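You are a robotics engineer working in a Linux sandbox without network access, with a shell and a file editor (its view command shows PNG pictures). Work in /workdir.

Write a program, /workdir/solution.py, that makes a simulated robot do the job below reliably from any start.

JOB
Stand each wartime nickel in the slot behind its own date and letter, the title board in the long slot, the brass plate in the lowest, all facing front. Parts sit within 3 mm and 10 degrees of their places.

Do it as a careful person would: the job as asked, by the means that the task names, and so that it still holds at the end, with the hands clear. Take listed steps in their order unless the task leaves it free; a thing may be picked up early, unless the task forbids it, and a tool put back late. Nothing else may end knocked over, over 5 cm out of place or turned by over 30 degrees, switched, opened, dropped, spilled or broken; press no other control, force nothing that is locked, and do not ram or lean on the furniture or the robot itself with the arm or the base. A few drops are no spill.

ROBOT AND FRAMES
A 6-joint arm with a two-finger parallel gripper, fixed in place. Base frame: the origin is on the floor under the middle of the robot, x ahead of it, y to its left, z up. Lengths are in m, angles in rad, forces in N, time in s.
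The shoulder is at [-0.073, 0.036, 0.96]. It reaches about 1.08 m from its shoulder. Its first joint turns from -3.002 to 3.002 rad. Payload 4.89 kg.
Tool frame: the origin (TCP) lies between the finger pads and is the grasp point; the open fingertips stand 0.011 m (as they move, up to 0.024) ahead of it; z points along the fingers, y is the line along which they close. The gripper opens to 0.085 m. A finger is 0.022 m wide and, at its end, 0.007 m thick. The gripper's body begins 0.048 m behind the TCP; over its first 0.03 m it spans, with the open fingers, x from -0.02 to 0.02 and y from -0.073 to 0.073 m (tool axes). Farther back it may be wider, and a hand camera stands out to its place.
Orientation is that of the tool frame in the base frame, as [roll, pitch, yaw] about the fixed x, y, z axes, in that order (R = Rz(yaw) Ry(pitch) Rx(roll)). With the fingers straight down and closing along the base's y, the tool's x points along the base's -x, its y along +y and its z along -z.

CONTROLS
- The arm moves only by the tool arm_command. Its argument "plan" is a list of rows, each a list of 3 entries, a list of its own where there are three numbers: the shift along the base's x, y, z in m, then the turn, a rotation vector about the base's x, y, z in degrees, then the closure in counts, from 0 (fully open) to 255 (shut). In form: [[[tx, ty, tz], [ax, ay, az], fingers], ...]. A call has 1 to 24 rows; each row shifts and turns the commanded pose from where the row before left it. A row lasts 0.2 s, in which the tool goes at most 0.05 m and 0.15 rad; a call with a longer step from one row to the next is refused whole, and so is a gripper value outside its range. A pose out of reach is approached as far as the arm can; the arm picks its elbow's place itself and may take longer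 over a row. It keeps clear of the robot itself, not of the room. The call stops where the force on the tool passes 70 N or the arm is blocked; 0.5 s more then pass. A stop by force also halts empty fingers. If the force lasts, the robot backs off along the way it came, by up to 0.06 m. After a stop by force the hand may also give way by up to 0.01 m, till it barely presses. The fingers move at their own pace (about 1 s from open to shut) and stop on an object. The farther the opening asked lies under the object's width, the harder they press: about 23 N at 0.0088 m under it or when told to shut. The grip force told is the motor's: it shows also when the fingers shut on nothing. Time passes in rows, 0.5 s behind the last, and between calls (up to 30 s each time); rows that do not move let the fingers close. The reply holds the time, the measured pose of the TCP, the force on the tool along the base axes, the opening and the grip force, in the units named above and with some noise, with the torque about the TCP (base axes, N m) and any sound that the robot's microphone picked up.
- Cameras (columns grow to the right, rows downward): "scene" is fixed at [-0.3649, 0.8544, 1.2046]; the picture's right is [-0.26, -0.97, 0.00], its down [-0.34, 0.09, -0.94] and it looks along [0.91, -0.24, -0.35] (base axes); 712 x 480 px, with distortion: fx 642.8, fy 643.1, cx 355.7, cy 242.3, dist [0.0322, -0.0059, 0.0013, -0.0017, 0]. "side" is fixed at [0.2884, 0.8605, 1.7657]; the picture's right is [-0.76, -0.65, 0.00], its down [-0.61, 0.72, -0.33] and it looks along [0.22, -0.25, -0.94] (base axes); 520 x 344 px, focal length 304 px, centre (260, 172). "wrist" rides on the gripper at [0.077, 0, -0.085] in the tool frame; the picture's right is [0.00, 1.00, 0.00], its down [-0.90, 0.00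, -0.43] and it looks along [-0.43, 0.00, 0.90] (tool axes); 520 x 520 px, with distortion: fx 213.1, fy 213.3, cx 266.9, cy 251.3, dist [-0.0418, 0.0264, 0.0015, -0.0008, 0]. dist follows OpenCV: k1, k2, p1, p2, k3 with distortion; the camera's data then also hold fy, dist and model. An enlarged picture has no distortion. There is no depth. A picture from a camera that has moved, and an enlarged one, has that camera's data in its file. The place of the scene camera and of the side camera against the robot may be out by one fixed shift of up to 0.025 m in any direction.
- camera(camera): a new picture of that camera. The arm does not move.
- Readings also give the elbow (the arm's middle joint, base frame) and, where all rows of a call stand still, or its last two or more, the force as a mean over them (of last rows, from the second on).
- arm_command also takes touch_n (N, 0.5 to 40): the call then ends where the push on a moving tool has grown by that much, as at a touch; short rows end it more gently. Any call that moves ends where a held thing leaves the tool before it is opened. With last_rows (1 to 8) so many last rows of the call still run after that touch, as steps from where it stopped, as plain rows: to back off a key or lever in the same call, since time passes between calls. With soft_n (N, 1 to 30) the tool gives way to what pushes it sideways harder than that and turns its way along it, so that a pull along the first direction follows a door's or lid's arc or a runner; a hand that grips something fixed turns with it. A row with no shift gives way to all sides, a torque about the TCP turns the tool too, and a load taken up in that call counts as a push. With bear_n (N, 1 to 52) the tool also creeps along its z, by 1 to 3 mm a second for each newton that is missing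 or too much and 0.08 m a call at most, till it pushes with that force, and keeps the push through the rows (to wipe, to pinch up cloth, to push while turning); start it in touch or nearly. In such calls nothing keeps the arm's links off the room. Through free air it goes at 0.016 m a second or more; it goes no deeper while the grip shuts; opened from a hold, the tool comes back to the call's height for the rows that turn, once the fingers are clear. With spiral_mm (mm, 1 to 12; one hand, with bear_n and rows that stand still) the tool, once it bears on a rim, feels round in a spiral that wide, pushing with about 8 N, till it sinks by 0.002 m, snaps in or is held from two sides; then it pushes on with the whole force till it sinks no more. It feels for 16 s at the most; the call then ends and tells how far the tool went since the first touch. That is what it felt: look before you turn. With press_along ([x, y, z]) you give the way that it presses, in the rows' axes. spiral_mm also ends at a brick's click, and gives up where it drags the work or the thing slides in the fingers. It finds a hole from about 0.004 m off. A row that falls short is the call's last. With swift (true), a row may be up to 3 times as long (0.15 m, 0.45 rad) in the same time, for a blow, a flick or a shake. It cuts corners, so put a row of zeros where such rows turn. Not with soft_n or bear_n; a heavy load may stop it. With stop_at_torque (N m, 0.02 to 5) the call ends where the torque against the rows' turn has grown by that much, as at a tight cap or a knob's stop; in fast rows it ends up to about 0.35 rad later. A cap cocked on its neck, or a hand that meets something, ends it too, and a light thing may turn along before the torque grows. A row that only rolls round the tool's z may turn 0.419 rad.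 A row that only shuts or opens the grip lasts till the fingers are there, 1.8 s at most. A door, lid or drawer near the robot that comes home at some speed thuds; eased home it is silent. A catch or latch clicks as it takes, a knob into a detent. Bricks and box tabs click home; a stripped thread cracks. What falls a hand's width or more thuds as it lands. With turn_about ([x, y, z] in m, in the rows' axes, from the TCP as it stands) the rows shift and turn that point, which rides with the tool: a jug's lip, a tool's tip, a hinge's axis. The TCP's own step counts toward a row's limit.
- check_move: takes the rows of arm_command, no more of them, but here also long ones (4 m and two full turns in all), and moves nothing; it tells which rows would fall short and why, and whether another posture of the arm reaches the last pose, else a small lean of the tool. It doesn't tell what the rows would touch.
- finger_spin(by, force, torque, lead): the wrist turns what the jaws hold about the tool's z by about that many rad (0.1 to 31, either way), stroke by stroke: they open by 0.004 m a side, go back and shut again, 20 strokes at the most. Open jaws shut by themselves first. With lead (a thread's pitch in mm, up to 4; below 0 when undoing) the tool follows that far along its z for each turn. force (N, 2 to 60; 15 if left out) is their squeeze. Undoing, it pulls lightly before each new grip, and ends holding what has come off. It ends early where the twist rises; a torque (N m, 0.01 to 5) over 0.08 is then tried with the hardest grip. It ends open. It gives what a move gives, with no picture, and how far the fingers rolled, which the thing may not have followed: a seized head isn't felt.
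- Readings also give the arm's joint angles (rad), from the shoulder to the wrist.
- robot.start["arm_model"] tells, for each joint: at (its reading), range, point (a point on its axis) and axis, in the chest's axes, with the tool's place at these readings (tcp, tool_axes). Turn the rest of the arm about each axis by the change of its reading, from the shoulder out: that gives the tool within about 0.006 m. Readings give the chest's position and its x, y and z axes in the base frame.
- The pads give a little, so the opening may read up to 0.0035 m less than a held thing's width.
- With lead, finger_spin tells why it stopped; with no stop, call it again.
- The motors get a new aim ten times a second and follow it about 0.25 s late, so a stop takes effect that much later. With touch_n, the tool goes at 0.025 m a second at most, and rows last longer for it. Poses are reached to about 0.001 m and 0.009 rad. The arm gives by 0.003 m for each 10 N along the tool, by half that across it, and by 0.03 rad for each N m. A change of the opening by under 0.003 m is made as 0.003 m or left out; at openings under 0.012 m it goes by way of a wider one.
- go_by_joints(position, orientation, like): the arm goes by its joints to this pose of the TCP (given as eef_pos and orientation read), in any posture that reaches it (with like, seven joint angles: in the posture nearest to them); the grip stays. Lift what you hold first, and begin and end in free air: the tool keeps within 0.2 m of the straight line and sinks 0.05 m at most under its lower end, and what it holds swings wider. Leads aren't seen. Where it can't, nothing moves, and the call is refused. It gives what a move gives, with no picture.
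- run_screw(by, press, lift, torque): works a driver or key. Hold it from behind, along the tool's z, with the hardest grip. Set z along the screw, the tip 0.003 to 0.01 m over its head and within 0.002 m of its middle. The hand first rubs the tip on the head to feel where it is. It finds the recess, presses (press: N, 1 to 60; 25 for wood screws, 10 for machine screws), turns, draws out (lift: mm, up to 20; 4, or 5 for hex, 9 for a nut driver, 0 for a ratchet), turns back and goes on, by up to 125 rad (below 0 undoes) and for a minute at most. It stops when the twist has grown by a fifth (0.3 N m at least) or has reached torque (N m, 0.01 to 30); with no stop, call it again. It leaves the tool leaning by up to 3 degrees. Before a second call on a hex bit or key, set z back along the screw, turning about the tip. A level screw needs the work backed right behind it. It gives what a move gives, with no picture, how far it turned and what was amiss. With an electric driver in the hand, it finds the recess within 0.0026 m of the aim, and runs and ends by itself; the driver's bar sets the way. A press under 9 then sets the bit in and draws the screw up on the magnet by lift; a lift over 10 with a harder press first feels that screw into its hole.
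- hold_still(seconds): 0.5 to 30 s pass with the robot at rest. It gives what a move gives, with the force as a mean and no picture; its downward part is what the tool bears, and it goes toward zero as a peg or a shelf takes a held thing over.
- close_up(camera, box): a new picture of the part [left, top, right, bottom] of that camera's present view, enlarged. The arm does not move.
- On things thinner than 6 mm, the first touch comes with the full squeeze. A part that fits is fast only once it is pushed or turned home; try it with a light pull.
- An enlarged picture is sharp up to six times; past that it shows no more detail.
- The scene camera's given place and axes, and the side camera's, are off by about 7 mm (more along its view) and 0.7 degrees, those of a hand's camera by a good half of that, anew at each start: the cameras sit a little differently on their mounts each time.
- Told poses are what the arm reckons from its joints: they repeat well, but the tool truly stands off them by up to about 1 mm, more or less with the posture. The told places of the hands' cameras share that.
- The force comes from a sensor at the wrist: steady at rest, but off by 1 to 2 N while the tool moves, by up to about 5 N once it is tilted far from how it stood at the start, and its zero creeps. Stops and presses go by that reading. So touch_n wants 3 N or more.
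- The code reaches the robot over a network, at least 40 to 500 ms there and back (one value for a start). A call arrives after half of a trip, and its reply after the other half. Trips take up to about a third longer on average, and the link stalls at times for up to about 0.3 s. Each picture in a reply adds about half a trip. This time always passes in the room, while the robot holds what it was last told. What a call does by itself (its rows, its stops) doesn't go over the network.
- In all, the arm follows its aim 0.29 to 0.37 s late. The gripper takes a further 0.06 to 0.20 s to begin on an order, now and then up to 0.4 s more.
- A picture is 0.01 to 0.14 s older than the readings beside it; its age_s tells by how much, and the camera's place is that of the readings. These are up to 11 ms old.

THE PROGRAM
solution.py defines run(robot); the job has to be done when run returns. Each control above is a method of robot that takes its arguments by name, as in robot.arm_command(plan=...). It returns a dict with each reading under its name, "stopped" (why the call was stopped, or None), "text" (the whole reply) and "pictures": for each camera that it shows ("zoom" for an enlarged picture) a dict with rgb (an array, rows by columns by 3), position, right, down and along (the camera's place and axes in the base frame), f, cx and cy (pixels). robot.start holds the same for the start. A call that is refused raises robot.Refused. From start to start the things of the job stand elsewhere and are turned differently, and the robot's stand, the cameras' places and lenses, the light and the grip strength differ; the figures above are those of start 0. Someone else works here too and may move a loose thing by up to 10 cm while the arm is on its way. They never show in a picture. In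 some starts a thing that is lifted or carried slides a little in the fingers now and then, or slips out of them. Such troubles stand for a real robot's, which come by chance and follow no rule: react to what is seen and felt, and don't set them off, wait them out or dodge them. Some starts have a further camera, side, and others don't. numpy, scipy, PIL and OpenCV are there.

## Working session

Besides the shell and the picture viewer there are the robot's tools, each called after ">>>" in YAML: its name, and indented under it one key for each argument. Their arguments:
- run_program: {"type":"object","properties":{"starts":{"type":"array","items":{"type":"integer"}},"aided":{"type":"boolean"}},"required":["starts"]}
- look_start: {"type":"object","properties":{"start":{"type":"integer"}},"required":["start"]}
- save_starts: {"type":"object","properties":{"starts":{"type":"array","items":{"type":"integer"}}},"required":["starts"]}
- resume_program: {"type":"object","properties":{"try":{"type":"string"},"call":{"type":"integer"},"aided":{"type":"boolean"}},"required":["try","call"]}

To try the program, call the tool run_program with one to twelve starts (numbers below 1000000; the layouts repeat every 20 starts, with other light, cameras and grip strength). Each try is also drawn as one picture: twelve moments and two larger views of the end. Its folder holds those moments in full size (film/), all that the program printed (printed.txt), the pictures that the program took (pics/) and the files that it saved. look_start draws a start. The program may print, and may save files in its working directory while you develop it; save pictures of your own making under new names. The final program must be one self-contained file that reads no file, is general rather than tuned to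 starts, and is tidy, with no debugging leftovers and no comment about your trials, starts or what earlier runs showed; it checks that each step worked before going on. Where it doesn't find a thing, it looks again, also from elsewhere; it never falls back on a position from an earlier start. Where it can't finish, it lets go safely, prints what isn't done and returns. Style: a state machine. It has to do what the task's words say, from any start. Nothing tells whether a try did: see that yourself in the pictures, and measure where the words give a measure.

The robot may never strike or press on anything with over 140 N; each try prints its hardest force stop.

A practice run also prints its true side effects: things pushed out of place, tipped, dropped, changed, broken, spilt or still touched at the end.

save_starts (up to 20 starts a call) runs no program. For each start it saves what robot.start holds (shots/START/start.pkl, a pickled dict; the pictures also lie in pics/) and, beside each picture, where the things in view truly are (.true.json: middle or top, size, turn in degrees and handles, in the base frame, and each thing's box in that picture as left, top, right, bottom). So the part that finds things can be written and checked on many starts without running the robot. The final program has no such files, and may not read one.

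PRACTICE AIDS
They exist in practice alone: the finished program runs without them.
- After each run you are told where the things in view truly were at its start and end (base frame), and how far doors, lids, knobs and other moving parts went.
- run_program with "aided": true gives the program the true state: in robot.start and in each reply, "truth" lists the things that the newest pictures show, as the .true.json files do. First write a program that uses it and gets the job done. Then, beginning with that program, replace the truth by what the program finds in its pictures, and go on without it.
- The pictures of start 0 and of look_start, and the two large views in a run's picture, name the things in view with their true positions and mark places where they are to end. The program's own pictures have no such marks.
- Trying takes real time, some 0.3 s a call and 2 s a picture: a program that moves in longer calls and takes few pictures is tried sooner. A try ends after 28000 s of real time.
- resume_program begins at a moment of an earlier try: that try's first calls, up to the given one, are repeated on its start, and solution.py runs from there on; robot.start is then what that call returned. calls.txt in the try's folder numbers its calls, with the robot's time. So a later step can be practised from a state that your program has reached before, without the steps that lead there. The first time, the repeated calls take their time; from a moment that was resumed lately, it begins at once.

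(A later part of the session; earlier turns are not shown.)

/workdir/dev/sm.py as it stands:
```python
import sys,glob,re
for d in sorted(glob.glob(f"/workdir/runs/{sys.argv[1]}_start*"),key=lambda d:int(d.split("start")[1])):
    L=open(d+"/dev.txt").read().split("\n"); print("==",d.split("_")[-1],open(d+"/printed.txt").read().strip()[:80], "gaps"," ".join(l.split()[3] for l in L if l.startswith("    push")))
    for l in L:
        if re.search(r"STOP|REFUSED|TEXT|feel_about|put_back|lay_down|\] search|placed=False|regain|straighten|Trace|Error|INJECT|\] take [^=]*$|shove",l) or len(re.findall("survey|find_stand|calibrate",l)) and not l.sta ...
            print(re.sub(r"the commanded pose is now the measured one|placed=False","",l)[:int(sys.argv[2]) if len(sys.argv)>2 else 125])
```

```bash
cd /workdir && python3 dev/sm.py 031 200 | cut -c1-220 | head -250
```

```text
== start430 All parts stand in their slots. gaps -0.9 -0.1 0.3 -0.4 0.4 0.1 0.8 0.4 0.6 1.0 0.7 0.3 0.1
   TEXT 40 heard: thud
    INJECT drop 1945 D sight_slot [ 53.7  84.7 209.5]
    noted 1945 D  seen0 at[351.1 582.1 763.1] up-1.00 err[ 0.6  0.1 -1. ] yaw-0.4 tilt88/90
[40-58 t167 c7.5] search 1945 D 
    INJECT drop 1945 P insert [-37.8  48.7 205.3]
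    noted 1945 P  seen0 at[505.2 508.8 833.3] up-1.00 err[-0.1  0.3  0.3] yaw-0.2 tilt90/90
[102-110 t284 c2.4] search 1945 P 
    INJECT drop 1945 S insert [ 52.5  48.5 203.5]
    noted 1945 S  seen4 at[478.4 649.5 834.6] up1.00 err[ 0.3 -0.6  0.6] yaw-0.1 tilt88/90
[146-154 t389 c3.0] search 1945 S 
[163-169 t436 c0.0] lay_down 1945 S 
    noted 1945 S  seen4 at[705.6 227.5 780.2] up1.00 err[-0.1 -0.2  0.8] yaw-0.1 tilt87/90
[169-178 t458 c3.1] search 1945 S 
[189-197 t524 c0.1] lay_down 1945 S 
    noted 1945 S  seen2 at[728.9 248.7 794.1] up0.02 err[ 0.2 -0.3  1.1] yaw0.4 tilt1/0
[197-205 t539 c1.9] search 1945 S 
   TEXT 302 heard: thud
    INJECT drop 1943 P sight_slot [ 25.8  27.9 215.2]
    noted 1943 P  seen1 [-144.3   91.3   49.9] [   0.2    0.1 -120.7] err[ 1.2 -0.1  0.4] yaw0.3 tilt1/1
[302-332 t858 c6.6] search 1943 P 
== start431 All parts stand in their slots. gaps 3.2 -0.2 -0.1 -0.2 -0.2 -1.5 -0.7 4.4 -0.1 4.0 5.2 7.3 9.9 19.1 10.1 1.0 4.5 4.5 22.4 4.8 -0.4
   STOP 59 sight_slot stopped in row 4: the held thing left the tool;  [305.5 735.9 948.5] [0.1, -0.4, -0.4]
    INJECT drop 1945 D sight_slot [-23.7 240.7 191.1]
    noted 1945 D  seen2 at[306.  736.  793.2] up0.01 err[ 1.4 -0.   0.2] yaw0.5 tilt1/0
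[59-67 t189 c2.0] search 1945 D 
   TEXT 105 heard: thud
    INJECT drop 1945 P sight_slot [ -87.5 -113.9  200.2]
    noted 1945 P  seen0 at[564.6 481.1 778.3] up-0.95 err[ 1.2  0.7 -0.8] yaw-0.1 tilt89/90
[105-113 t302 c3.0] search 1945 P 
    noted 1945 P  seen1 [-31.7 -47.9 -20.9] [-127.1    0.6  127.2] err[-0.1  1.4  0.1] yaw-4.2 tilt90/90
    noted 1945 P  seen2 [-31.5 -47.6 -20.2] [ 127.5   -0.6 -127.1] err[-0.7  0.9  0.1] yaw6.2 tilt90/90
    noted 1945 P  seen1 [-0.7  0.  -0.4] [ 127.2   -0.4 -127.3] err[ 0.3  1.1 -0.1] yaw-5.1 tilt90/90
    noted 1945 P  seen2 [-0.8  0.3  0.4] [ 127.2   -0.4 -127.1] err[-0.5  0.5 -0.1] yaw1.0 tilt90/90
   TEXT 239 heard: thud
    INJECT drop 1942 S insert [-27.6  24.9 214.3]
    noted 1942 S  seen2 [ 2.3 80.3 49.6] [ -0.2  -0.1 -82.2] err[ 1.6 -1.1  0.5] yaw-0.0 tilt1/1
[239-247 t632 c3.1] search 1942 S 
   TEXT 310 heard: thud
    INJECT drop 1943 D sight_slot [ 67.5 160.2 208. ]
    noted 1943 D  seen1 at[496.7 926.7 787.3] up-0.00 err[ 0.3 -2.2  0. ] yaw43.2 tilt90/90
[310-371 t942 c19.5] search 1943 D 
   STOP 388 lay_down stopped in row 8: the held thing left the tool;  [761.6 339.2 857.7] [1.5, 0.1, -1.6]
[385-388 t995 c0.0] lay_down 1943 D 
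    noted 1943 D  seen2 at[742.4 358.3 793.5] up0.02 err[ 1.5 -0.9  0.4] yaw0.4 tilt1/0
[388-396 t1013 c1.3] search 1943 D 
[503-517 t1319 c0.1] feel_about 1944 D 
[580-593 t1499 c0.1] feel_about title board 
== start432 Traceback (most recent call last):
  File "<frozen runpy>", line 203, in _run_mo gaps -0.0 -0.4 0.2 0.2 -0.3 -0.1
    INJECT drop 1945 D insert [  1.1  50.4 153.8]
[33-41 t104 c2.2] search 1945 D 
   TEXT 54 heard: thud, thud, thud, thud
    INJECT drop 1945 P insert [-64.2 -48.4 198.7]
[54-308 t717 c75.4] search 1945 P 
[308-615 t1379 c78.5] search 1945 P 
[615-881 t1959 c61.4] search 1945 P 
   TEXT 1055 heard: thud, thud
    INJECT drop 1944 P insert [-39.7 -35.8 197. ]
   TEXT 1056 heard: thud
[1055-1288 t2852 c60.2] search 1944 P 
[1288-1522 t3371 c72.2] search 1944 P 
Traceback (most recent call last):
SystemError: dev budget spent
== start433 All parts stand in their slots. gaps 0.7 0.7 -1.5 0.3 -0.0 -0.4 -0.8 1.1 -0.6 -1.8 -3.0 0.6 0.5 0.4 -0.8 0.3 -0.8
   TEXT 64 heard: thud
    INJECT drop 1945 P sight_slot [-30.4 211.  204.9]
    noted 1945 P  seen0 at[644.  296.2 776.5] up-0.97 err[-1.2  1.  -1.9] yaw-1.4 tilt76/79
[64-72 t179 c4.0] search 1945 P 
   TEXT 109 heard: thud
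    INJECT drop 1942 P sight_slot [-54.3 197.7 196.8]
    noted 1942 P  seen0 at[555.1 390.1 763.5] up-1.00 err[-1.1  0.5  0.3] yaw-0.8 tilt89/90
[109-127 t322 c4.9] search 1942 P 
    noted 1942 P  seen1 [-0.1  0.  -0.2] [-127.1   -0.6 -127.2] err[ 1.1  1.5 -0.5] yaw-2.0 tilt90/90
    noted 1942 P  seen2 [-0.5  0.4  0.6] [-126.5   -0.8 -127.2] err[ 1.8  1.2 -0.5] yaw11.5 tilt90/90
    noted 1942 P  seen1 [ 0.8  0.1 -0.8] [-127.1   -0.3 -127.3] err[0.6 1.2 0.6] yaw-0.0 tilt90/90
    noted 1942 P  seen2 [0.6 0.6 0.1] [-126.7   -0.6 -127.2] err[1.4 0.9 0.6] yaw11.5 tilt90/90
    noted 1942 P  seen1 [ 0.4  0.1 -0.9] [-127.    -0.4 -127.3] err[0.2 1.  0.4] yaw5.1 tilt90/90
    noted 1942 P  seen2 [0.2 0.6 0.2] [-126.6   -1.2 -127.4] err[1.4 0.6 0.4] yaw15.6 tilt90/90
    noted 1942 P  seen1 [ 0.7  0.1 -0.5] [-127.2   -0.3 -127.3] err[1.  1.3 0.8] yaw0.9 tilt90/90
    noted 1942 P  seen2 [ 0.9  0.1 -0.3] [-127.    -0.8 -127.3] err[1.2 1.3 0.8] yaw3.0 tilt90/90
    noted 1945 P  seen0 at[642.8 294.6 776.7] up-0.97 err[-0.8  1.1 -1.4] yaw0.1 tilt76/78
[318-327 t810 c2.6] search 1945 P 
   TEXT 364 heard: thud
    INJECT drop 1943 D sight_slot [  71.  -101.4  204.6]
    noted 1943 D  seen4 at[364.7 584.8 774.1] up0.91 err[-0.1 -1.4 -0.4] yaw0.5 tilt66/66
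[364-372 t922 c2.5] search 1943 D 
   TEXT 493 heard: thud
    INJECT drop 1944 S sight_slot [ 29.7 119.3 207.3]
    noted 1944 S  seen4 at[551.  349.7 764.1] up1.00 err[-0.4 -1.1 -0.5] yaw0.4 tilt87/90
[493-501 t1217 c2.8] search 1944 S 
== start434 Traceback (most recent call last):
  File "<frozen runpy>", line 203, in _run_mo gaps 3.4 0.1 -0.2 0.0 -0.5 -0.4 6.7 -0.3 0.0 0.2 0.0 -0.8 0.7 0.3 0.2
   TEXT 84 heard: thud
    INJECT drop 1945 S sight_slot [ -26.9 -154.6  197.8]
    noted 1945 S  seen4 at[408.2 524.  772.5] up0.96 err[-0.4 -0.4 -1. ] yaw0.5 tilt105/106
[84-104 t243 c7.2] search 1945 S 
   TEXT 167 heard: thud
    INJECT drop 1943 P sight_slot [106.9 219.1 195.4]
    noted 1943 P  seen1 at[692.  268.5 802. ] up-0.00 err[ 1.3 -0.8 -0. ] yaw0.3 tilt0/0
[167-176 t411 c2.7] search 1943 P 
   TEXT 240 heard: thud
    INJECT drop 1943 S sight_slot [-68.   34.5 214.6]
    noted 1943 S  seen4 at[561.2 579.4 825.3] up0.91 err[-0.4 -0.2  1. ] yaw0.3 tilt73/74
[240-248 t577 c3.2] search 1943 S 
   TEXT 327 heard: thud
    INJECT drop 1944 D sight_slot [  12.8 -111.6  205.1]
    noted 1944 D  seen2 [-62.8 -54.1 -19.1] [2.4 0.3 0.1] err[ 0.6 -2.2  0.8] yaw0.6 tilt2/7
[327-349 t823 c3.7] search 1944 D 
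[360-368 t883 c0.1] lay_down 1944 D 
    noted 1944 D  seen0 at[722.8 263.8 776.7] up-0.97 err[-0.  -0.3  0.2] yaw0.4 tilt75/76
[368-376 t896 c2.5] search 1944 D 
    noted 1944 D  seen0 at[723.6 264.3 776.5] up-0.97 err[ 0.3 -0.7  0.6] yaw-0.2 tilt76/77
[400-408 t984 c2.0] search 1944 D 
[421-428 t1037 c0.0] lay_down 1944 D 
    noted 1944 D  seen1 at[728.6 268.7 793.6] up0.01 err[0.1 0.5 0.7] yaw-0.2 tilt1/0
[428-436 t1051 c2.0] search 1944 D 
    noted 1945 S  seen4 at[407.7 524.6 772.2] up0.96 err[-0.4 -0.2 -0.2] yaw-0.1 tilt105/106
[463-471 t1120 c2.8] search 1945 S 
   STOP 486 sight_slot stopped in row 20: the held thing left the tool;  [422.8 547.3 942.3] [0.4, -1.6, -1.0]
   TEXT 486 heard: thud
    noted 1945 S  seen0 at[416.5 570.4 763.1] up-1.00 err[0.8 0.1 0.2] yaw0.1 tilt89/90
[486-494 t1174 c2.4] search 1945 S 
    noted 1945 S  seen1 [ 1.4  0.1 -0.9] [-127.2   -0.6 -127.1] err[-0.4 -0.5  1.3] yaw36.6 tilt90/90
    noted 1945 S  seen2 [ 1.5  0.1 -0.3] [-126.9   -1.1 -127.1] err[ 0.4 -1.   1.2] yaw67.4 tilt90/90
    noted 1943 P  seen1 at[499.7 526.3 812.4] up0.08 err[-1.1 -1.5  6.3] yaw0.7 tilt5/7
    noted 1943 P  seen1 at[499.6 525.2 808.2] up0.15 err[ 0.  -0.8  2.1] yaw0.7 tilt8/7
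    noted 1943 P  seen2 at[500.  524.7 806.8] up0.15 err[0.2 0.  0.8] yaw0.5 tilt9/7
    noted 1943 D  seen1 [-4.4  0.2  8.6] [-2.4  2.9  0.3] err[-4.8 -2.2  9.2] yaw0.8 tilt4/7
    noted 1943 D  seen1 at[462.5 473.6 808.2] up0.14 err[-0.3 -1.   2. ] yaw0.8 tilt8/7
    noted 1943 D  seen2 at[463.1 472.9 806.5] up0.14 err[0.  0.1 0.5] yaw0.5 tilt8/7
    noted 1942 S  seen1 [63.4 47.9 18.9] [-0.7  0.1  0. ] err[ 0.9  0.1 -0.1] yaw-0.5 tilt1/0
Traceback (most recent call last):
TypeError: 'NoneType' object is not subscriptable
== start435 Not done: 1945 S gaps -1.2 -0.1 -0.5 -0.7 -0.5 -0.2 -0.3 -0.4 6.5 6.5 7.6 5.3 7.6 6.0 6.4 6.4 7.6 7.8 7.7 6.5 7.9 6.4 7.2 6.7 7.8 7.6 7.9 6.5 5.9 5.3 -0.2 -0.5 0.1 -0.1
    INJECT drop 1945 D insert [ -0.1  51.3 165.1]
    noted 1945 D  seen0 at[572.4 505.7 833.1] up-1.00 err[ 0.4  0.1 -1.5] yaw0.4 tilt89/90
[35-43 t113 c4.0] search 1945 D 
[53-60 t169 c0.1] lay_down 1945 D 
    noted 1945 D  seen1 at[372.7 617.2 792.8] up0.01 err[-0.7 -1.5 -0.2] yaw0.3 tilt1/0
[60-69 t188 c3.8] search 1945 D 
    INJECT drop 1945 S insert [ 20.3  45.5 209.3]
   TEXT 139 heard: thud, thud, thud
[138-356 t866 c64.9] search 1945 S 
[356-562 t1370 c54.6] search 1945 S 
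[562-780 t1908 c53.1] search 1945 S 
   TEXT 867 heard: thud
    INJECT drop 1943 D sight_slot [-209.4  -19.5  192.2]
    noted 1943 D  seen0 at[339.9 689.8 776.8] up-0.98 err[-1.2 -0.5 -1.4] yaw-0.1 tilt90/93
[867-885 t2164 c3.6] search 1943 D 
    noted 1943 D  seen0 at[339.8 689.9 777. ] up-0.98 err[-1.2 -0.3 -1.3] yaw-0.2 tilt90/93
[948-958 t2363 c2.7] search 1943 D 
[980-1076 t2613 c0.7] feel_about 1943 D 
[1076-1084 t2638 c0.0] put_back 1943 D 
    noted 1943 D  seen0 at[339.3 689.1 776.9] up-0.98 err[-1.  -0.3 -0.9] yaw-0.4 tilt89/92
[1084-1093 t2660 c2.2] search 1943 D 
    noted 1943 D  seen1 [0.8 0.2 0.1] [126.9   0.1 127.2] err[ 0.6 -0.9  0.3] yaw20.9 tilt90/90
    noted 1943 D  seen1 [0.4 2.  3.3] [126.5   0.6 127. ] err[ 3.7 -2.7 -0. ] yaw10.7 tilt90/90
    noted 1943 D  seen1 [ 0.9 -0.1  3.7] [-0.8 11.2 -0.1] err[0.4 0.6 0.1] yaw0.3 tilt11/11
    noted 1943 D  seen2 [ 0.9 -0.6  4.1] [-1.2 10.8 -0.2] err[0.3 0.2 0.6] yaw0.0 tilt11/11
   TEXT 1196 heard: thud
    INJECT drop 1944 S sight_slot [109.  -75.2 196.7]
    noted 1944 S  seen0 at[707.4 332.9 776.8] up-0.98 err[-0.3 -0.4 -0.9] yaw0.8 tilt102/104
[1196-1214 t2974 c5.2] search 1944 S 
[1224-1231 t3033 c0.1] lay_down 1944 S 
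    noted 1944 S  seen1 at[370.8 617.6 792.9] up0.01 err[ 0.1 -1.  -0.1] yaw0.3 tilt1/0
[1231-1242 t3060 c2.8] search 1944 S 
    noted 1945 D  seen1 [0.2 0.1 4.1] [-1.3 -0.1  0. ] err[ 0.3 -1.5  4.5] yaw0.5 tilt1/7
    noted 1945 D  seen1 at[587.9 519.  848.6] up0.13 err[ 0.6 -1.1  2.5] yaw0.5 tilt7/7
    noted 1945 D  seen2 at[588.4 519.3 847.1] up0.15 err[ 0.7 -0.4  1.1] yaw0.3 tilt9/7
[1324-1335 t3257 c0.1] straighten 1945 D 
== start436 Not done: 1942 P gaps 6.9 7.1 15.8 6.8 -0.3 4.7 -0.6 13.1 14.4 5.1 14.4 14.1 14.1 13.3 13.4 12.8 12.4 12.8 13.0 12.6 12.9 12.2 12.7 12.2 13.2 12.6 -0.4 0.1 1.7 -0.8 -0.5 -0.7 -1.3 3.1 3.2 10.6 2.6
[55-66 t158 c0.1] feel_about 1945 D 
    INJECT drop 1945 S insert [ 63.6  50.5 186.7]
    noted 1945 S  seen2 [-17.1  -2.    9.1] [ -0.8   0.3 -25.2] err[-0.7  0.2  0.9] yaw0.3 tilt1/0
[84-94 t223 c3.5] search 1945 S 
   TEXT 157 heard: thud
    INJECT drop 1942 P sight_slot [ -5.7  24.  208.7]
[157-369 t871 c63.9] search 1942 P 
[369-562 t1288 c52.8] search 1942 P 
[562-777 t1812 c53.1] search 1942 P 
    INJECT drop 1943 P insert [ 31.3 -46.  166.7]
[823-832 t1938 c1.5] search 1943 P 
   TEXT 849 heard: thud
    INJECT drop 1943 D sight_slot [-140.5  -46.7  194.7]
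    noted 1943 D  seen4 at[378.8 607.4 763.7] up1.00 err[ 0.4 -0.7  0. ] yaw0.6 tilt87/90
[849-858 t2005 c2.1] search 1943 D 
[894-978 t2248 c0.6] feel_about 1943 D 
[978-984 t2264 c0.0] put_back 1943 D 
    noted 1943 D  seen4 at[375.8 616.2 764.3] up1.00 err[ 0.3 -1.3  0.1] yaw0.2 tilt88/90
[984-993 t2286 c3.0] search 1943 D 
    noted 1943 D  seen1 [-0.1 -0.1 -0.6] [  0.  -90.   -0.1] err[-0.1  0.8  0.5] yaw-149.7 tilt90/90
    noted 1943 D  seen2 [ 0.1 -0.5  0.5] [  0.2 -89.8  -0.1] err[1.1 0.1 0.4] yaw-124.3 tilt90/90
[1211-1221 t2789 c0.1] feel_about brass plate 
== start437 Traceback (most recent call last):
  File "<frozen runpy>", line 203, in _run_mo gaps 7.5 7.6 7.9 7.8 -1.0 7.6 -0.7 -0.5 -0.3 -0.3 -0.6 6.8 10.7 19.6 10.6
   TEXT 34 heard: thud
    INJECT drop 1945 D sight_slot [-64.   18.3 208.1]
    noted 1945 D  seen0 at[313.9 758.2 763. ] up-1.00 err[-0.1  0.   0.2] yaw0.5 tilt85/90
[34-59 t151 c11.0] search 1945 D 
[82-98 t257 c0.1] feel_about 1945 D 
    noted 1945 D  seen1 [-0.4 -0.  -0.5] [   0.     0.9 -180. ] err[ 0.1 -0.1  0.4] yaw0.7 tilt1/0
    noted 1945 D  seen2 [-0.2  0.3  0.1] [  0.2  -2.  180. ] err[ 0.2 -0.9  0.9] yaw0.6 tilt1/0
   TEXT 156 heard: thud, thud, thud
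    INJECT drop 1945 P sight_slot [202.1 -53.9 193. ]
[156-386 t990 c63.9] search 1945 P 
[386-578 t1445 c45.1] search 1945 P 
[578-754 t1863 c43.6] search 1945 P 
   TEXT 853 heard: thud
    INJECT drop 1943 P sight_slot [-21.5 -96.1 202.8]
[853-1077 t2650 c56.9] search 1943 P 
[1077-1313 t3212 c63.0] search 1943 P 
[1313-1580 t3879 c82.0] search 1943 P 
[1635-1649 t4040 c0.1] feel_about 1943 S 
   TEXT 1669 heard: thud
    INJECT drop 1944 P insert [-32.4   8.7 199.4]
Traceback (most recent call last):
SystemError: dev budget spent
== start438 All parts stand in their slots. gaps -0.8 6.4 6.1 15.3 6.2 3.9 -0.4 -0.4 -0.7 4.3 0.8 -0.5 -0.3 -0.4 -1.0 4.2 3.4 21.2 3.1 3.7 3.8 11.2 3.4
    INJECT drop 1945 D insert [  1.9  50.8 164.5]
    noted 1945 D  seen0 at[625.1 574.3 834.3] up-1.00 err[-0.9  1.3 -0.3] yaw0.0 tilt89/90
[37-46 t115 c4.1] search 1945 D 
[59-66 t168 c0.1] lay_down 1945 D 
    noted 1945 D  seen1 at[412.7 674.6 793.3] up0.01 err[0.5 1.3 0.3] yaw-0.8 tilt0/0
[66-74 t182 c3.3] search 1945 D 
[128-137 t314 c0.1] feel_about 1945 S 
   TEXT 179 heard: thud
    INJECT drop 1942 P insert [-95.2 -44.8 144.1]
    noted 1942 P  seen1 [67.8 -0.8  4. ] [ -1.  168.7   0.2] err[-0.  -2.2 -0.2] yaw-0.1 tilt169/168
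[179-187 t412 c2.7] search 1942 P 
    noted 1942 P  seen1 [-0.2  0.1 -0.4] [ 127.2   -0.3 -127.3] err[-0.9  0.5  1.1] yaw158.5 tilt90/90
    noted 1942 P  seen1 [-0.  -0.9 -1. ] [ 127.2    0.3 -127.1] err[-0.4  1.5  0.9] yaw169.4 tilt90/90
   TEXT 308 heard: thud
    INJECT drop 1943 D sight_slot [-284.9   -2.4  190.1]
    noted 1943 D  seen2 at[354.3 784.4 804. ] up0.02 err[ 1.2 -2.1  2. ] yaw-1.0 tilt1/0
[308-316 t683 c1.7] search 1943 D 
[397-401 t862 c3.0] survey 1944 D missing []
   TEXT 433 heard: thud
    INJECT drop 1944 S insert [ 88.1   5.1 190.7]
    noted 1944 S  seen0 at[631.1 392.6 778.9] up-0.75 err[-0.3  0.  -1.4] yaw0.4 tilt132/130
[433-450 t969 c4.3] search 1944 S 
[463-469 t1021 c0.0] lay_down 1944 S 
    noted 1944 S  seen0 at[688.5 361.1 780.9] up-1.00 err[-1.1  1.  -0.9] yaw-1.3 tilt87/90
[469-478 t1043 c3.3] search 1944 S 
[484-491 t1092 c0.1] lay_down 1944 S 
    noted 1944 S  seen1 at[715.2 381.1 793.8] up0.01 err[0.6 0.6 0.8] yaw-0.2 tilt1/0
[491-500 t1110 c2.1] search 1944 S 
[553-563 t1245 c0.1] feel_about title board 
```

```bash
cd /workdir && wc -l src/*.py && cat src/f_job.py
```

```text
  231 src/a_model.py
  254 src/b_vision.py
  220 src/b_vision2.py
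  258 src/c_arm.py
  159 src/d_plan.py
  245 src/e_room.py
  527 src/f_job.py
   69 src/zz_dev.py
 1963 total

# ---------------------------------------------------------------- the job

MOST_STATES = 900
MOST_ATTEMPTS = 16
MOST_SEARCHES = 3
TOUCH = 5
STAND_OUTLINE = corners([0.26, 0.14, 0.04]) + [0, -0.012, 0.05]
AROUND = np.array([[-0.14, 0, 0.21], [-0.04, 0.11, 0.23], [0.06, 0, 0.23], [-0.04, -0.11, 0.23]])
# Shifts in mm along and across a slot at which to feel for it.
FEELS_BY_FACES = [(0, 0), (2.5, 0), (-2.5, 0), (5, 0), (-5, 0), (0, 1.8), (0, -1.8), (7.5, 0),
                  (-7.5, 0)]
FEELS_BY_EDGES = [(0, 0), (0, 2), (0, -2), (2, 0), (-2, 0), (0, 4), (0, -4), (0, 6)]


class Job:
    """The state machine. Each state is a method that returns the next one, or None at the end."""

    def __init__(self, robot):
        self.robot = robot
        self.arm = Arm(robot)
        self.eye = Eye(self.arm)
        self.room = Room(self.arm.base[2] - 0.2)
        self.planners = {kind: Planner(self.arm, kind, grasps_of(kind)) for kind in KINDS}
        self.chance = np.random.default_rng(0)
        self.part = None        # the part being dealt with
        self.fresh = None       # the part that has just been sighted
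        self.grasp = None
        self.in_hand = None     # the held part's frame in the tool's
        self.source = None      # the tool's pose on taking it
        self.target = None      # the frame at which it is to be set down
        self.leads = [(0, 0)]   # how far the slots have led the tool aside, in the stand's axes
        self.misses = 0
        self.scans = 0
        self.inspected = False

    def run(self):
        state = self.find_stand
        for _ in range(MOST_STATES):
            state = self.step(state)
            if state is None:
                return
        if self.in_hand is not None:
            self.step(self.put_back)
        self.finish()

    def step(self, state):
        try:
            return state()
        except Slipped:
            return self.lose
        except self.robot.Refused:
            return self.regain

    # ------------------------------------------------------------ moving and looking

    def headroom(self, tools):
        """How far the tool must rise for the arm and its load to clear all that stands."""
        boxes = self.room.fixtures() + self.room.others()
        tops = [carry(frame, corners(size))[:, 2].max() for frame, size in boxes]
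        tops += [self.room.table + STAND_SIZE[2] + part.kind.height(part.last)
                 for part in self.room.parts if part.pose is None and part.last is not None]
        points = hand_points(0.05)
        if self.in_hand is not None:
            points = np.vstack([points, carry(self.in_hand, corners(self.part.kind.size))])
        lowest = min(carry(tools, points)[..., 2].min(),
                     self.arm.links(tools)[..., 2].min() - LINK_RADIUS)
        return max(max(self.room.table + 0.1, *tops) + 18 * MM - lowest, 0)

    def aloft(self, tool):
        return shifted(tool, UP * self.headroom(tool))

    def cross_to(self, goal, rest=2):
        """Goes up and across until the tool is over the goal, clear of all that stands."""
        start, over = self.aloft(self.arm.aim), self.aloft(goal)
        extra = UP * self.headroom(np.array(self.arm.path(start, over, 0.05)))
        route = [shifted(start, extra)] * 2 if distance(start, self.arm.aim) > 3 * MM else []
        return self.arm.move(*route, shifted(over, extra), over, rest=rest)

    def come_down_on(self, goal):
        """Goes over the goal and down to it, feeling its way. Tells whether it got there."""
        if not self.cross_to(goal):
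            return False
        self.arm.tare()
        return self.arm.move(self.aloft(goal), goal, step=0.012, touch=TOUCH)

    def view_from(self, place, points, like=None):
        self.cross_to(self.eye.vantage(place, points, self.arm.aim if like is None else like))
        return self.eye.look(points)

    def view_of_face(self, frame, kind, also=(), side=0.0):
        """A view of a part that stands at the frame, and of some more points."""
        outline = np.vstack([carry(frame, corners(kind.size + [0.03, 0.02, 0.01])), *also])
        offset = (turn(UP * side) @ frame)[:3, 1] * -0.115 + UP * 0.185
        return self.view_from(frame[:3, 3] + offset * (1.35 if kind is TITLE else 1), outline)

    def scan_views(self):
        """Wide views of the table about where the stand was or the fixed camera looks.

        Close views of what looks like slots follow: in a bright light only those show the labels.
        """
        scene, stand = self.robot.start["pictures"]["scene"], self.room.stand
        aim = scene["position"] + scene["along"] * 1.15 if stand is None else stand[:3, 3]
        hints = []
        for side in (0, 1, 2, -1, -2):
            angle = bearing(aim - self.arm.base) + (side + self.chance.normal(0, 0.2)) * 22 * DEG
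            spot = self.arm.base * [1, 1, 0] + heading(angle) * 0.76 + UP * self.room.table
            view = self.view_from(spot - 0.1 * heading(angle) + 0.42 * UP,
                                  carry(upright(spot, angle), corners([0.45, 0.5, 0])),
                                  tool_pose(spot, angle + math.pi))
            yield view
            hints += stand_guesses(view, self.room.table, True)
        for _, hint in sorted(hints, key=lambda hint: -hint[0])[:6]:
            place = self.chance.normal([0, -0.06, 0.28], [0.06, 0.04, 0.01])
            yield self.view_from(carry(hint, place), carry(hint, STAND_OUTLINE))

    def resight_stand(self, toward=(0, 0, 0), like=None):
        """Looks at the stand from its front, or else for it. Gives the view, or None."""
        for retry in range(3):
            stand = self.room.stand
            place = np.array(toward) * [0.5, 0.2, 0] + [0, -0.04, 0.3 + 0.03 * retry]
            view = self.view_from(carry(stand, place), carry(stand, STAND_OUTLINE), like)
            if self.room.note_stand(view, True):
                if distance(stand, self.room.stand) < 15 * MM:
                    return view
            elif not any(self.room.note_stand(wide, True) for wide in self.scan_views()):
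                break
            like = None
        return None

    # ------------------------------------------------------------ finding things

    def find_stand(self):
        self.scans += 1
        for view in self.scan_views() if self.scans <= MOST_SEARCHES else []:
            for rise in (0, 0.035, -0.035):
                found = self.room.spot_stand(view, self.room.table + rise, LOOSE)
                if found:
                    self.room.stand = found[0]
                    return self.calibrate
        return self.find_stand if self.scans < MOST_SEARCHES else self.finish

    def calibrate(self):
        """Fits the camera's mount and the stand's frame to views from several sides."""
        room, groups = self.room, []
        stances = ((0, -28), (-80, 0), (-140, 10), (0, 12), (80, -20), (140, 0))
        for yaw, tilt in stances * 2:
            middle = carry(room.stand, LABELS.mean(axis=0))
            tool = tool_pose(middle, bearing(self.arm.base - middle) + yaw * DEG)
            tool = tool @ turn([0, tilt * DEG, 0]) @ pose(-CAMERA[:3, 3] + [0.035, 0, -0.25])
            self.cross_to(self.arm.drawn_in(tool, 10 * MM))
            view = self.eye.look(carry(room.stand, STAND_OUTLINE))
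            found = room.spot_stand(view, room.stand[2, 3], LOOSE, [room.stand])
            if found:
                groups.append(found[1])
                if self.fit_mount(sum(groups, []), found[0]) > 0.9:
                    groups = groups[-1:]
                    self.fit_mount(groups[0], found[0])
            complete = len({s.lettering for group in groups for s in group}) == len(LABELS)
            if complete and len(groups) >= len(stances):
                break
        if not complete or len(groups) < 3:
            return self.find_stand
        views = [group[0].view for group in groups]
        scores = sum(np.array([date_scores(view, room.stand, label) for label in room.labels])
                     for view in views)
        dates = [DATES[k] for k in linear_sum_assignment(-scores)[1]]
        room.labels = [label_print(k, date) for k, date in enumerate(dates)]
        for label, date in zip(LABELS, dates):
            room.named[date].mouth = label + LABEL_TO_SLOT
        self.fit_mount(sight_all(views, room.stand, room.labels, 2 * MM), room.stand)
        room.table = room.stand[2, 3]
        return self.survey

    def fit_mount(self, sightings, prior):
        """Sets the mount and the stand's frame; gives the worst view's error in pixels."""
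        views = {s.view for s in sightings}
        spread = np.r_[[5 * MM] * 3, [0.6 * DEG] * 3, LOOSE]

        def misfit(change):
            for view in views:
                view.set_mount(change[:6] * spread[:6])
            frame = nudged(prior, change[6:] * spread[6:])
            return np.concatenate([s.misfit(frame) / 0.3 for s in sightings] + [change])
        change = least_squares(misfit, np.zeros(12), loss="soft_l1", f_scale=2.0).x
        misfit(change)
        self.eye.mount = change[:6] * spread[:6]
        self.room.stand = nudged(prior, change[6:] * spread[6:])
        return max(np.median([np.abs(s.misfit(self.room.stand)).mean()
                              for s in sightings if s.view is view]) for view in views)

    def survey_spots(self):
        """Frames to look at from the front: beside the stand, and around the parts found there."""
        room, seen = self.room, []
        middle = bearing(room.stand[:3, 3] - self.arm.base)
        foot = self.arm.base * [1, 1, 0] + UP * (room.table + 0.04)

        def novelty(frame):
            return min([1 / (1 + distance(frame, room.stand))] + [distance(frame, s) for s in seen])
        for radius, side in ((0.77, 25), (0.84, 38), (0.66, 32), (0.84, 14), (0.76, 45)):
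            for angle in middle + (np.array([side, -side]) + self.chance.normal(0, 1.5, 2)) * DEG:
                yield upright(foot + heading(angle) * radius, angle - math.pi / 2)
            for _ in range(2):
                found = [p.pose for p in room.parts if p.pose is not None and not p.moved]
                if found:
                    seen.append(max(found, key=novelty))
                    yield seen[-1]

    def survey(self):
        """Looks over the trays until each part that has not been handled yet is found."""
        def missing():
            return [part for part in self.room.parts if part.pose is None and not part.moved]
        for spot in self.survey_spots():
            if not missing():
                break
            outward = self.arm.outward(spot[:3, 3])
            like = tool_pose(spot[:3, 3], bearing(-outward), np.cross(outward, UP) * 0.5)
            area = carry(spot, corners([0.32, 0.27, 0]))
            self.room.note_standing(self.view_from(carry(spot, [0, -0.23, 0.26]), area, like))
        for part in missing():
            part.searches += 1
        return self.choose

    def search(self):
        """Looks for a part where it may have come to lie, from several sides."""
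        part, room = self.part, self.room
        part.mislay()
        part.searches += 1
        for spot in room.landing_spots(part, self.chance.uniform(0, math.tau)):
            found = self.locate(part, spot)
            if found and np.linalg.norm((found[0][:3, 3] - spot)[:2]) > 0.07:
                found = self.locate(part, np.array([*found[0][:2, 3], spot[2]]))
            if found:
                self.fresh = room.note_part(part, *found)
                break
        return self.choose

    def locate(self, part, spot):
        """The part's frame near that spot and the views that show its lettering; or None."""
        axes = upright(spot, bearing(spot - self.arm.base))
        area = carry(axes, corners([0.2, 0.2, 0.04]) * (1.35 if part.kind is TITLE else 1))
        places = carry(axes, AROUND + self.chance.normal(0, 8 * MM, AROUND.shape))
        views = [self.view_from(place, area) for place in places]
        found = self.room.spot_part(views, part, spot)
        if found and not found[1] and abs(found[0][2, 1]) < 0.5:
            return orient(views + [self.view_of_face(found[0], part.kind)], part, found[0])
        return found

    # ------------------------------------------------------------ choosing

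    def plan(self, part, last=False):
        """The next move for a part as (cost, grasp, target), now or once all others are placed."""
        room, planner = self.room, self.planners[part.kind]
        others = room.others(part, seated=last)
        obstacles = room.fixtures() + others
        if self.in_hand is not None:
            take = np.where([grasp is self.grasp for grasp in planner.grasps], 0, np.inf)
        else:
            take = planner.stance(part.pose, obstacles, True,
                                  [grasp not in part.barred for grasp in planner.grasps])
        targets = [room.seat_of(part)]
        cost, grasp, first = planner.first_move(take, targets, obstacles)
        if cost > REGRASP_COST + 7:
            targets += room.stopovers(part, others, self.arm.base)
            cost, grasp, first = planner.first_move(take, targets, obstacles)
        return cost, grasp, targets[first]

    def urgency(self, part, cost):
        """How much harder the part would be to place later on. Front rows go first."""
        if part.berth is not None:
            return math.inf
        return min(self.plan(part, last=True)[0], 50) - cost - 10 * part.mouth[1]

    def choose(self):
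        room = self.room
        todo = [part for part in room.parts if not part.placed
                and part.attempts < MOST_ATTEMPTS and part.searches < MOST_SEARCHES]
        if not todo:
            return self.finish if self.inspected else self.inspect
        for self.part in todo:
            if self.part.pose is None:
                return self.survey if self.part.last is None else self.search
            if self.part.leans and self.part.attempts < MOST_ATTEMPTS / 2:
                return self.straighten
        free = [p for p in todo if not room.covered(p, room.seat_of(p), room.others(p))]
        clear = [p for p in free if not room.covered(p, p.pose, room.others(p))]
        for group, kind in itertools.product((clear, free), KINDS):
            costs = {part: self.plan(part)[0] for part in group if part.kind is kind}
            ready = [part for part, cost in costs.items() if cost < math.inf]
            if ready:
                self.part = max(ready, key=lambda p: len(ready) > 1 and self.urgency(p, costs[p]))
                return self.sight_part
        self.part = min(todo, key=lambda part: part.attempts)
        self.part.attempts += 4
        self.part.barred.clear()
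        return self.search

    # ------------------------------------------------------------ one part

    def sight_part(self):
        part, room = self.part, self.room
        if part is self.fresh:
            return self.take
        if part.moved:
            return self.search if part.berth is None else self.verify
        for side in (0, 30 * DEG):
            if room.note_resting(self.view_of_face(part.rest, part.kind, side=side), part):
                return self.take
        part.attempts += 1
        for other in room.parts:
            if not other.moved:
                other.mislay()
        return self.survey

    def close_on(self, frame):
        """Shuts the fingers round the part at that frame. Tells whether it is held."""
        arm, grasp = self.arm, self.grasp
        entry, *onward = grasp.ways_in(frame)
        before = entry @ pose([0, 0, -self.part.kind.overlap - 8 * MM])
        tip = [0, 0, fingertip(grasp.width)]
        self.fresh, self.inspected = None, False
        arm.set_opening(grasp.wide)
        if not self.come_down_on(before):
            return False
        arm.settle(before, tip)
        if arm.move(shifted(arm.aim, (entry - before)[:3, 3]), step=4 * MM, rest=1, touch=TOUCH):
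            arm.settle(entry, tip)
        if distance(arm.tool, entry) < 2.5 * MM:
            if onward:
                trim = (arm.aim - entry)[:3, 3]
                arm.move(*(shifted(tool, trim) for tool in onward), step=2 * MM)
            if arm.grip(grasp.width):
                self.source, self.in_hand = arm.tool, inverse(grasp.tool)
                self.in_hand[[0, 2], 3] = (inverse(arm.tool) @ frame)[[0, 2], 3]
                return True
        arm.open(grasp.wide)
        arm.move(arm.aim @ inverse(entry) @ before, step=0.01)
        return False

    def take(self):
        part = self.part
        part.attempts += 1
        cost, self.grasp, _ = self.plan(part)
        if cost == math.inf:
            self.fresh = None
            return self.choose
        if not self.close_on(self.planners[part.kind].leant(part.pose, self.grasp)):
            part.barred.append(self.grasp)
            return self.sight_part
        part.mislay()
        part.moved, self.misses = True, 0
        return self.lift

    def straighten(self):
        """Pinches the top of a part that leans in its slot, which sets it upright."""
        part, room = self.part, self.room
        part.attempts += 3
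        part.leans = False
        planner = Planner(self.arm, part.kind, pinches_of(part.kind))
        self.target = room.seat_of(part)
        costs = planner.stance(self.target, room.fixtures() + room.others(part), True)
        self.grasp = planner.grasps[costs.argmin()]
        if costs.min() < math.inf and self.close_on(planner.leant(self.target, self.grasp)):
            return self.release
        return self.choose

    def lift(self):
        self.arm.move(shifted(self.arm.aim, UP * (self.part.kind.rest_height + 5 * MM)),
                      step=6 * MM, rest=0)
        return self.sight_slot

    def sight_slot(self):
        """Sights the stand with the part in hand, and settles on the slot to put it in."""
        cost, _, self.target = self.plan(self.part)
        if cost < math.inf and self.room.in_stand(self.target):
            stand = self.room.stand
            if not self.resight_stand(carry(inverse(stand), self.target[:3, 3]), self.goal()):
                return self.put_back
            self.target = self.room.stand @ inverse(stand) @ self.target
            if distance(stand, self.room.stand) > 3 * MM:
                cost, _, self.target = self.plan(self.part)
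        if cost == math.inf:
            return self.put_back
        return self.insert if self.room.in_stand(self.target) else self.lay_down

    def goal(self, along=0, across=0):
        """The tool's pose with the part at its target, shifted along and across the slot."""
        frame = self.planners[self.part.kind].leant(self.target, self.grasp)
        shift = np.median(self.leads, axis=0) + [along * MM, across * MM]
        return shifted(frame @ inverse(self.in_hand), self.room.stand[:3, :2] @ shift)

    def push(self, goal, force, soft=True):
        """Lowers the part on the goal and presses. Gives by how much it stays too high."""
        arm, depth = self.arm, self.part.kind.slot_depth
        middle = carry(goal, self.in_hand[:3, 3])
        foot = carry(inverse(goal), middle - UP * self.part.kind.height(self.target) / 2)
        arm.settle(shifted(goal, UP * (arm.aim - goal)[2, 3]), foot)
        arm.move(shifted(arm.aim, UP * ((goal - arm.aim)[2, 3] + depth + 3 * MM)),
                 step=3 * MM, rest=0, touch=TOUCH)
        arm.press(force, soft)
        return (arm.tool - goal)[2, 3]

    def draw_out(self, goal, height):
        """Lifts the part until it is that high over the goal, and goes there."""
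        over = shifted(goal, UP * height)
        risen = shifted(self.arm.aim, UP * (over - self.arm.aim)[2, 3])
        self.arm.move(risen, risen, over, step=6 * MM)

    def note_lead(self):
        """Remembers how far aside of its goal the slot has taken the tool."""
        led = (self.arm.tool - self.goal())[:3, 3] @ self.room.stand[:3, :2]
        self.leads.append(np.median(self.leads, axis=0) + led)

    def insert(self):
        """A part that has slid down in the fingers is in the slot although the tool stays high."""
        depth, goal = self.part.kind.slot_depth, self.goal()
        arrived = self.come_down_on(shifted(goal, UP * (depth + HOVER)))
        gap = self.push(goal, self.grasp.force) if arrived else (self.arm.tool - goal)[2, 3]
        if abs(gap) < 1.5 * MM:
            self.note_lead()
        if -4 * MM < gap < (6 if self.part.kind is HOLDER else 3) * MM:
            return self.release
        self.misses += 1
        self.draw_out(goal, max(gap, 0) + depth + 8 * MM)
        if self.misses == 1:
            return self.sight_slot
        return self.feel_about if 0 < gap < depth + 2 * HOVER else self.put_back

    def feel_about(self):
        """Sets a part straight on the wood before the slot, then finds the slot by touch."""
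        depth, force = self.part.kind.slot_depth, self.grasp.force
        self.draw_out(self.goal(0, -7), (self.arm.aim - self.goal())[2, 3])
        rim = self.push(self.goal(0, -7), 1.6 * force, soft=False)
        if rim < 0.32 * depth:
            return self.release
        feels = FEELS_BY_FACES if self.grasp.by_faces else FEELS_BY_EDGES
        for share, feel in itertools.product((0.68, 0.45), feels):
            self.draw_out(self.goal(*feel), rim + 8 * MM)
            if rim - self.push(self.goal(*feel), force) > share * depth:
                self.note_lead()
                return self.release
        self.draw_out(self.goal(), rim + 8 * MM)
        return self.put_back

    def let_go(self):
        """Eases off slowly, lest the stand should rock; then opens and draws back."""
        arm = self.arm
        arm.move(arm.tool, step=1.2 * MM, rest=1)
        self.in_hand = None
        arm.open(self.grasp.narrow)
        arm.move(arm.aim @ pose([0, 0, -self.part.kind.overlap - 8 * MM]), step=0.012, rest=0)

    def release(self):
        self.part.pose, self.part.berth = self.target, inverse(self.room.stand) @ self.target
        self.part.barred.clear()
        self.let_go()
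        return self.verify

    def set_down(self, goal, height):
        if self.come_down_on(shifted(goal, UP * height)):
            self.arm.press(4)
        self.part.last = self.arm.tool @ self.in_hand
        self.let_go()
        return self.search

    def lay_down(self):
        """Leaves the held part on a tray, to be taken anew."""
        self.part.barred.clear()
        return self.set_down(self.goal(), 4 * MM)

    def put_back(self):
        """Sets the held part down where it was taken from."""
        self.part.barred.append(self.grasp)
        self.part.attempts += 2
        return self.set_down(self.source, self.part.kind.rest_height + HOVER)

    def verify(self):
        """Checks that the part stands down in the slot, and which way round."""
        part, room, views = self.part, self.room, []
        for side in (0, 60 * DEG, -60 * DEG):
            labels = carry(room.stand, LABELS)
            nearest = labels[np.argsort(np.linalg.norm(labels - part.pose[:3, 3], axis=1))[:4]]
            also = (nearest[:, None] + corners([0.05, 0.05, 0])).reshape(-1, 3)
            views.append(self.view_of_face(part.pose, part.kind, also, side))
            stand_seen = room.note_stand(views[-1], False)
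            if room.note_slotted(views, part) and (part.placed or len(views) > 1):
                self.fresh = part
                return self.choose
            if not stand_seen:
                self.resight_stand()
        part.mislay()
        return self.choose

    # ------------------------------------------------------------ troubles and the end

    def lose(self):
        """The part has slipped out: it is to be looked for under the hand."""
        self.part.mislay()
        self.part.read = False
        self.part.last, self.in_hand = self.arm.tool @ self.in_hand, None
        return self.choose

    def regain(self):
        """After a refused call: takes new readings and goes on from where the arm is."""
        self.arm.read(self.robot.hold_still(seconds=0.5))
        self.arm.aim = self.arm.tool
        if self.in_hand is not None:
            return self.put_back
        return self.choose if self.room.parts[0].mouth is not None else self.find_stand

    def inspect(self):
        """Checks once more that all the placed parts still stand as they should."""
        self.inspected = True
        view = self.resight_stand([0, -0.5, 0])
        for self.part in [part for part in self.room.parts if part.placed]:
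            if not (view and self.room.note_slotted([view], self.part) and self.part.placed):
                self.verify()
        return self.choose

    def finish(self):
        self.arm.move(shifted(self.aloft(self.arm.aim), UP * 0.03))
        missing = [part.name for part in self.room.parts if not part.placed]
        print("Not done: " + ", ".join(missing) if missing else "All parts stand in their slots.")


def run(robot):
    Job(robot).run()
```

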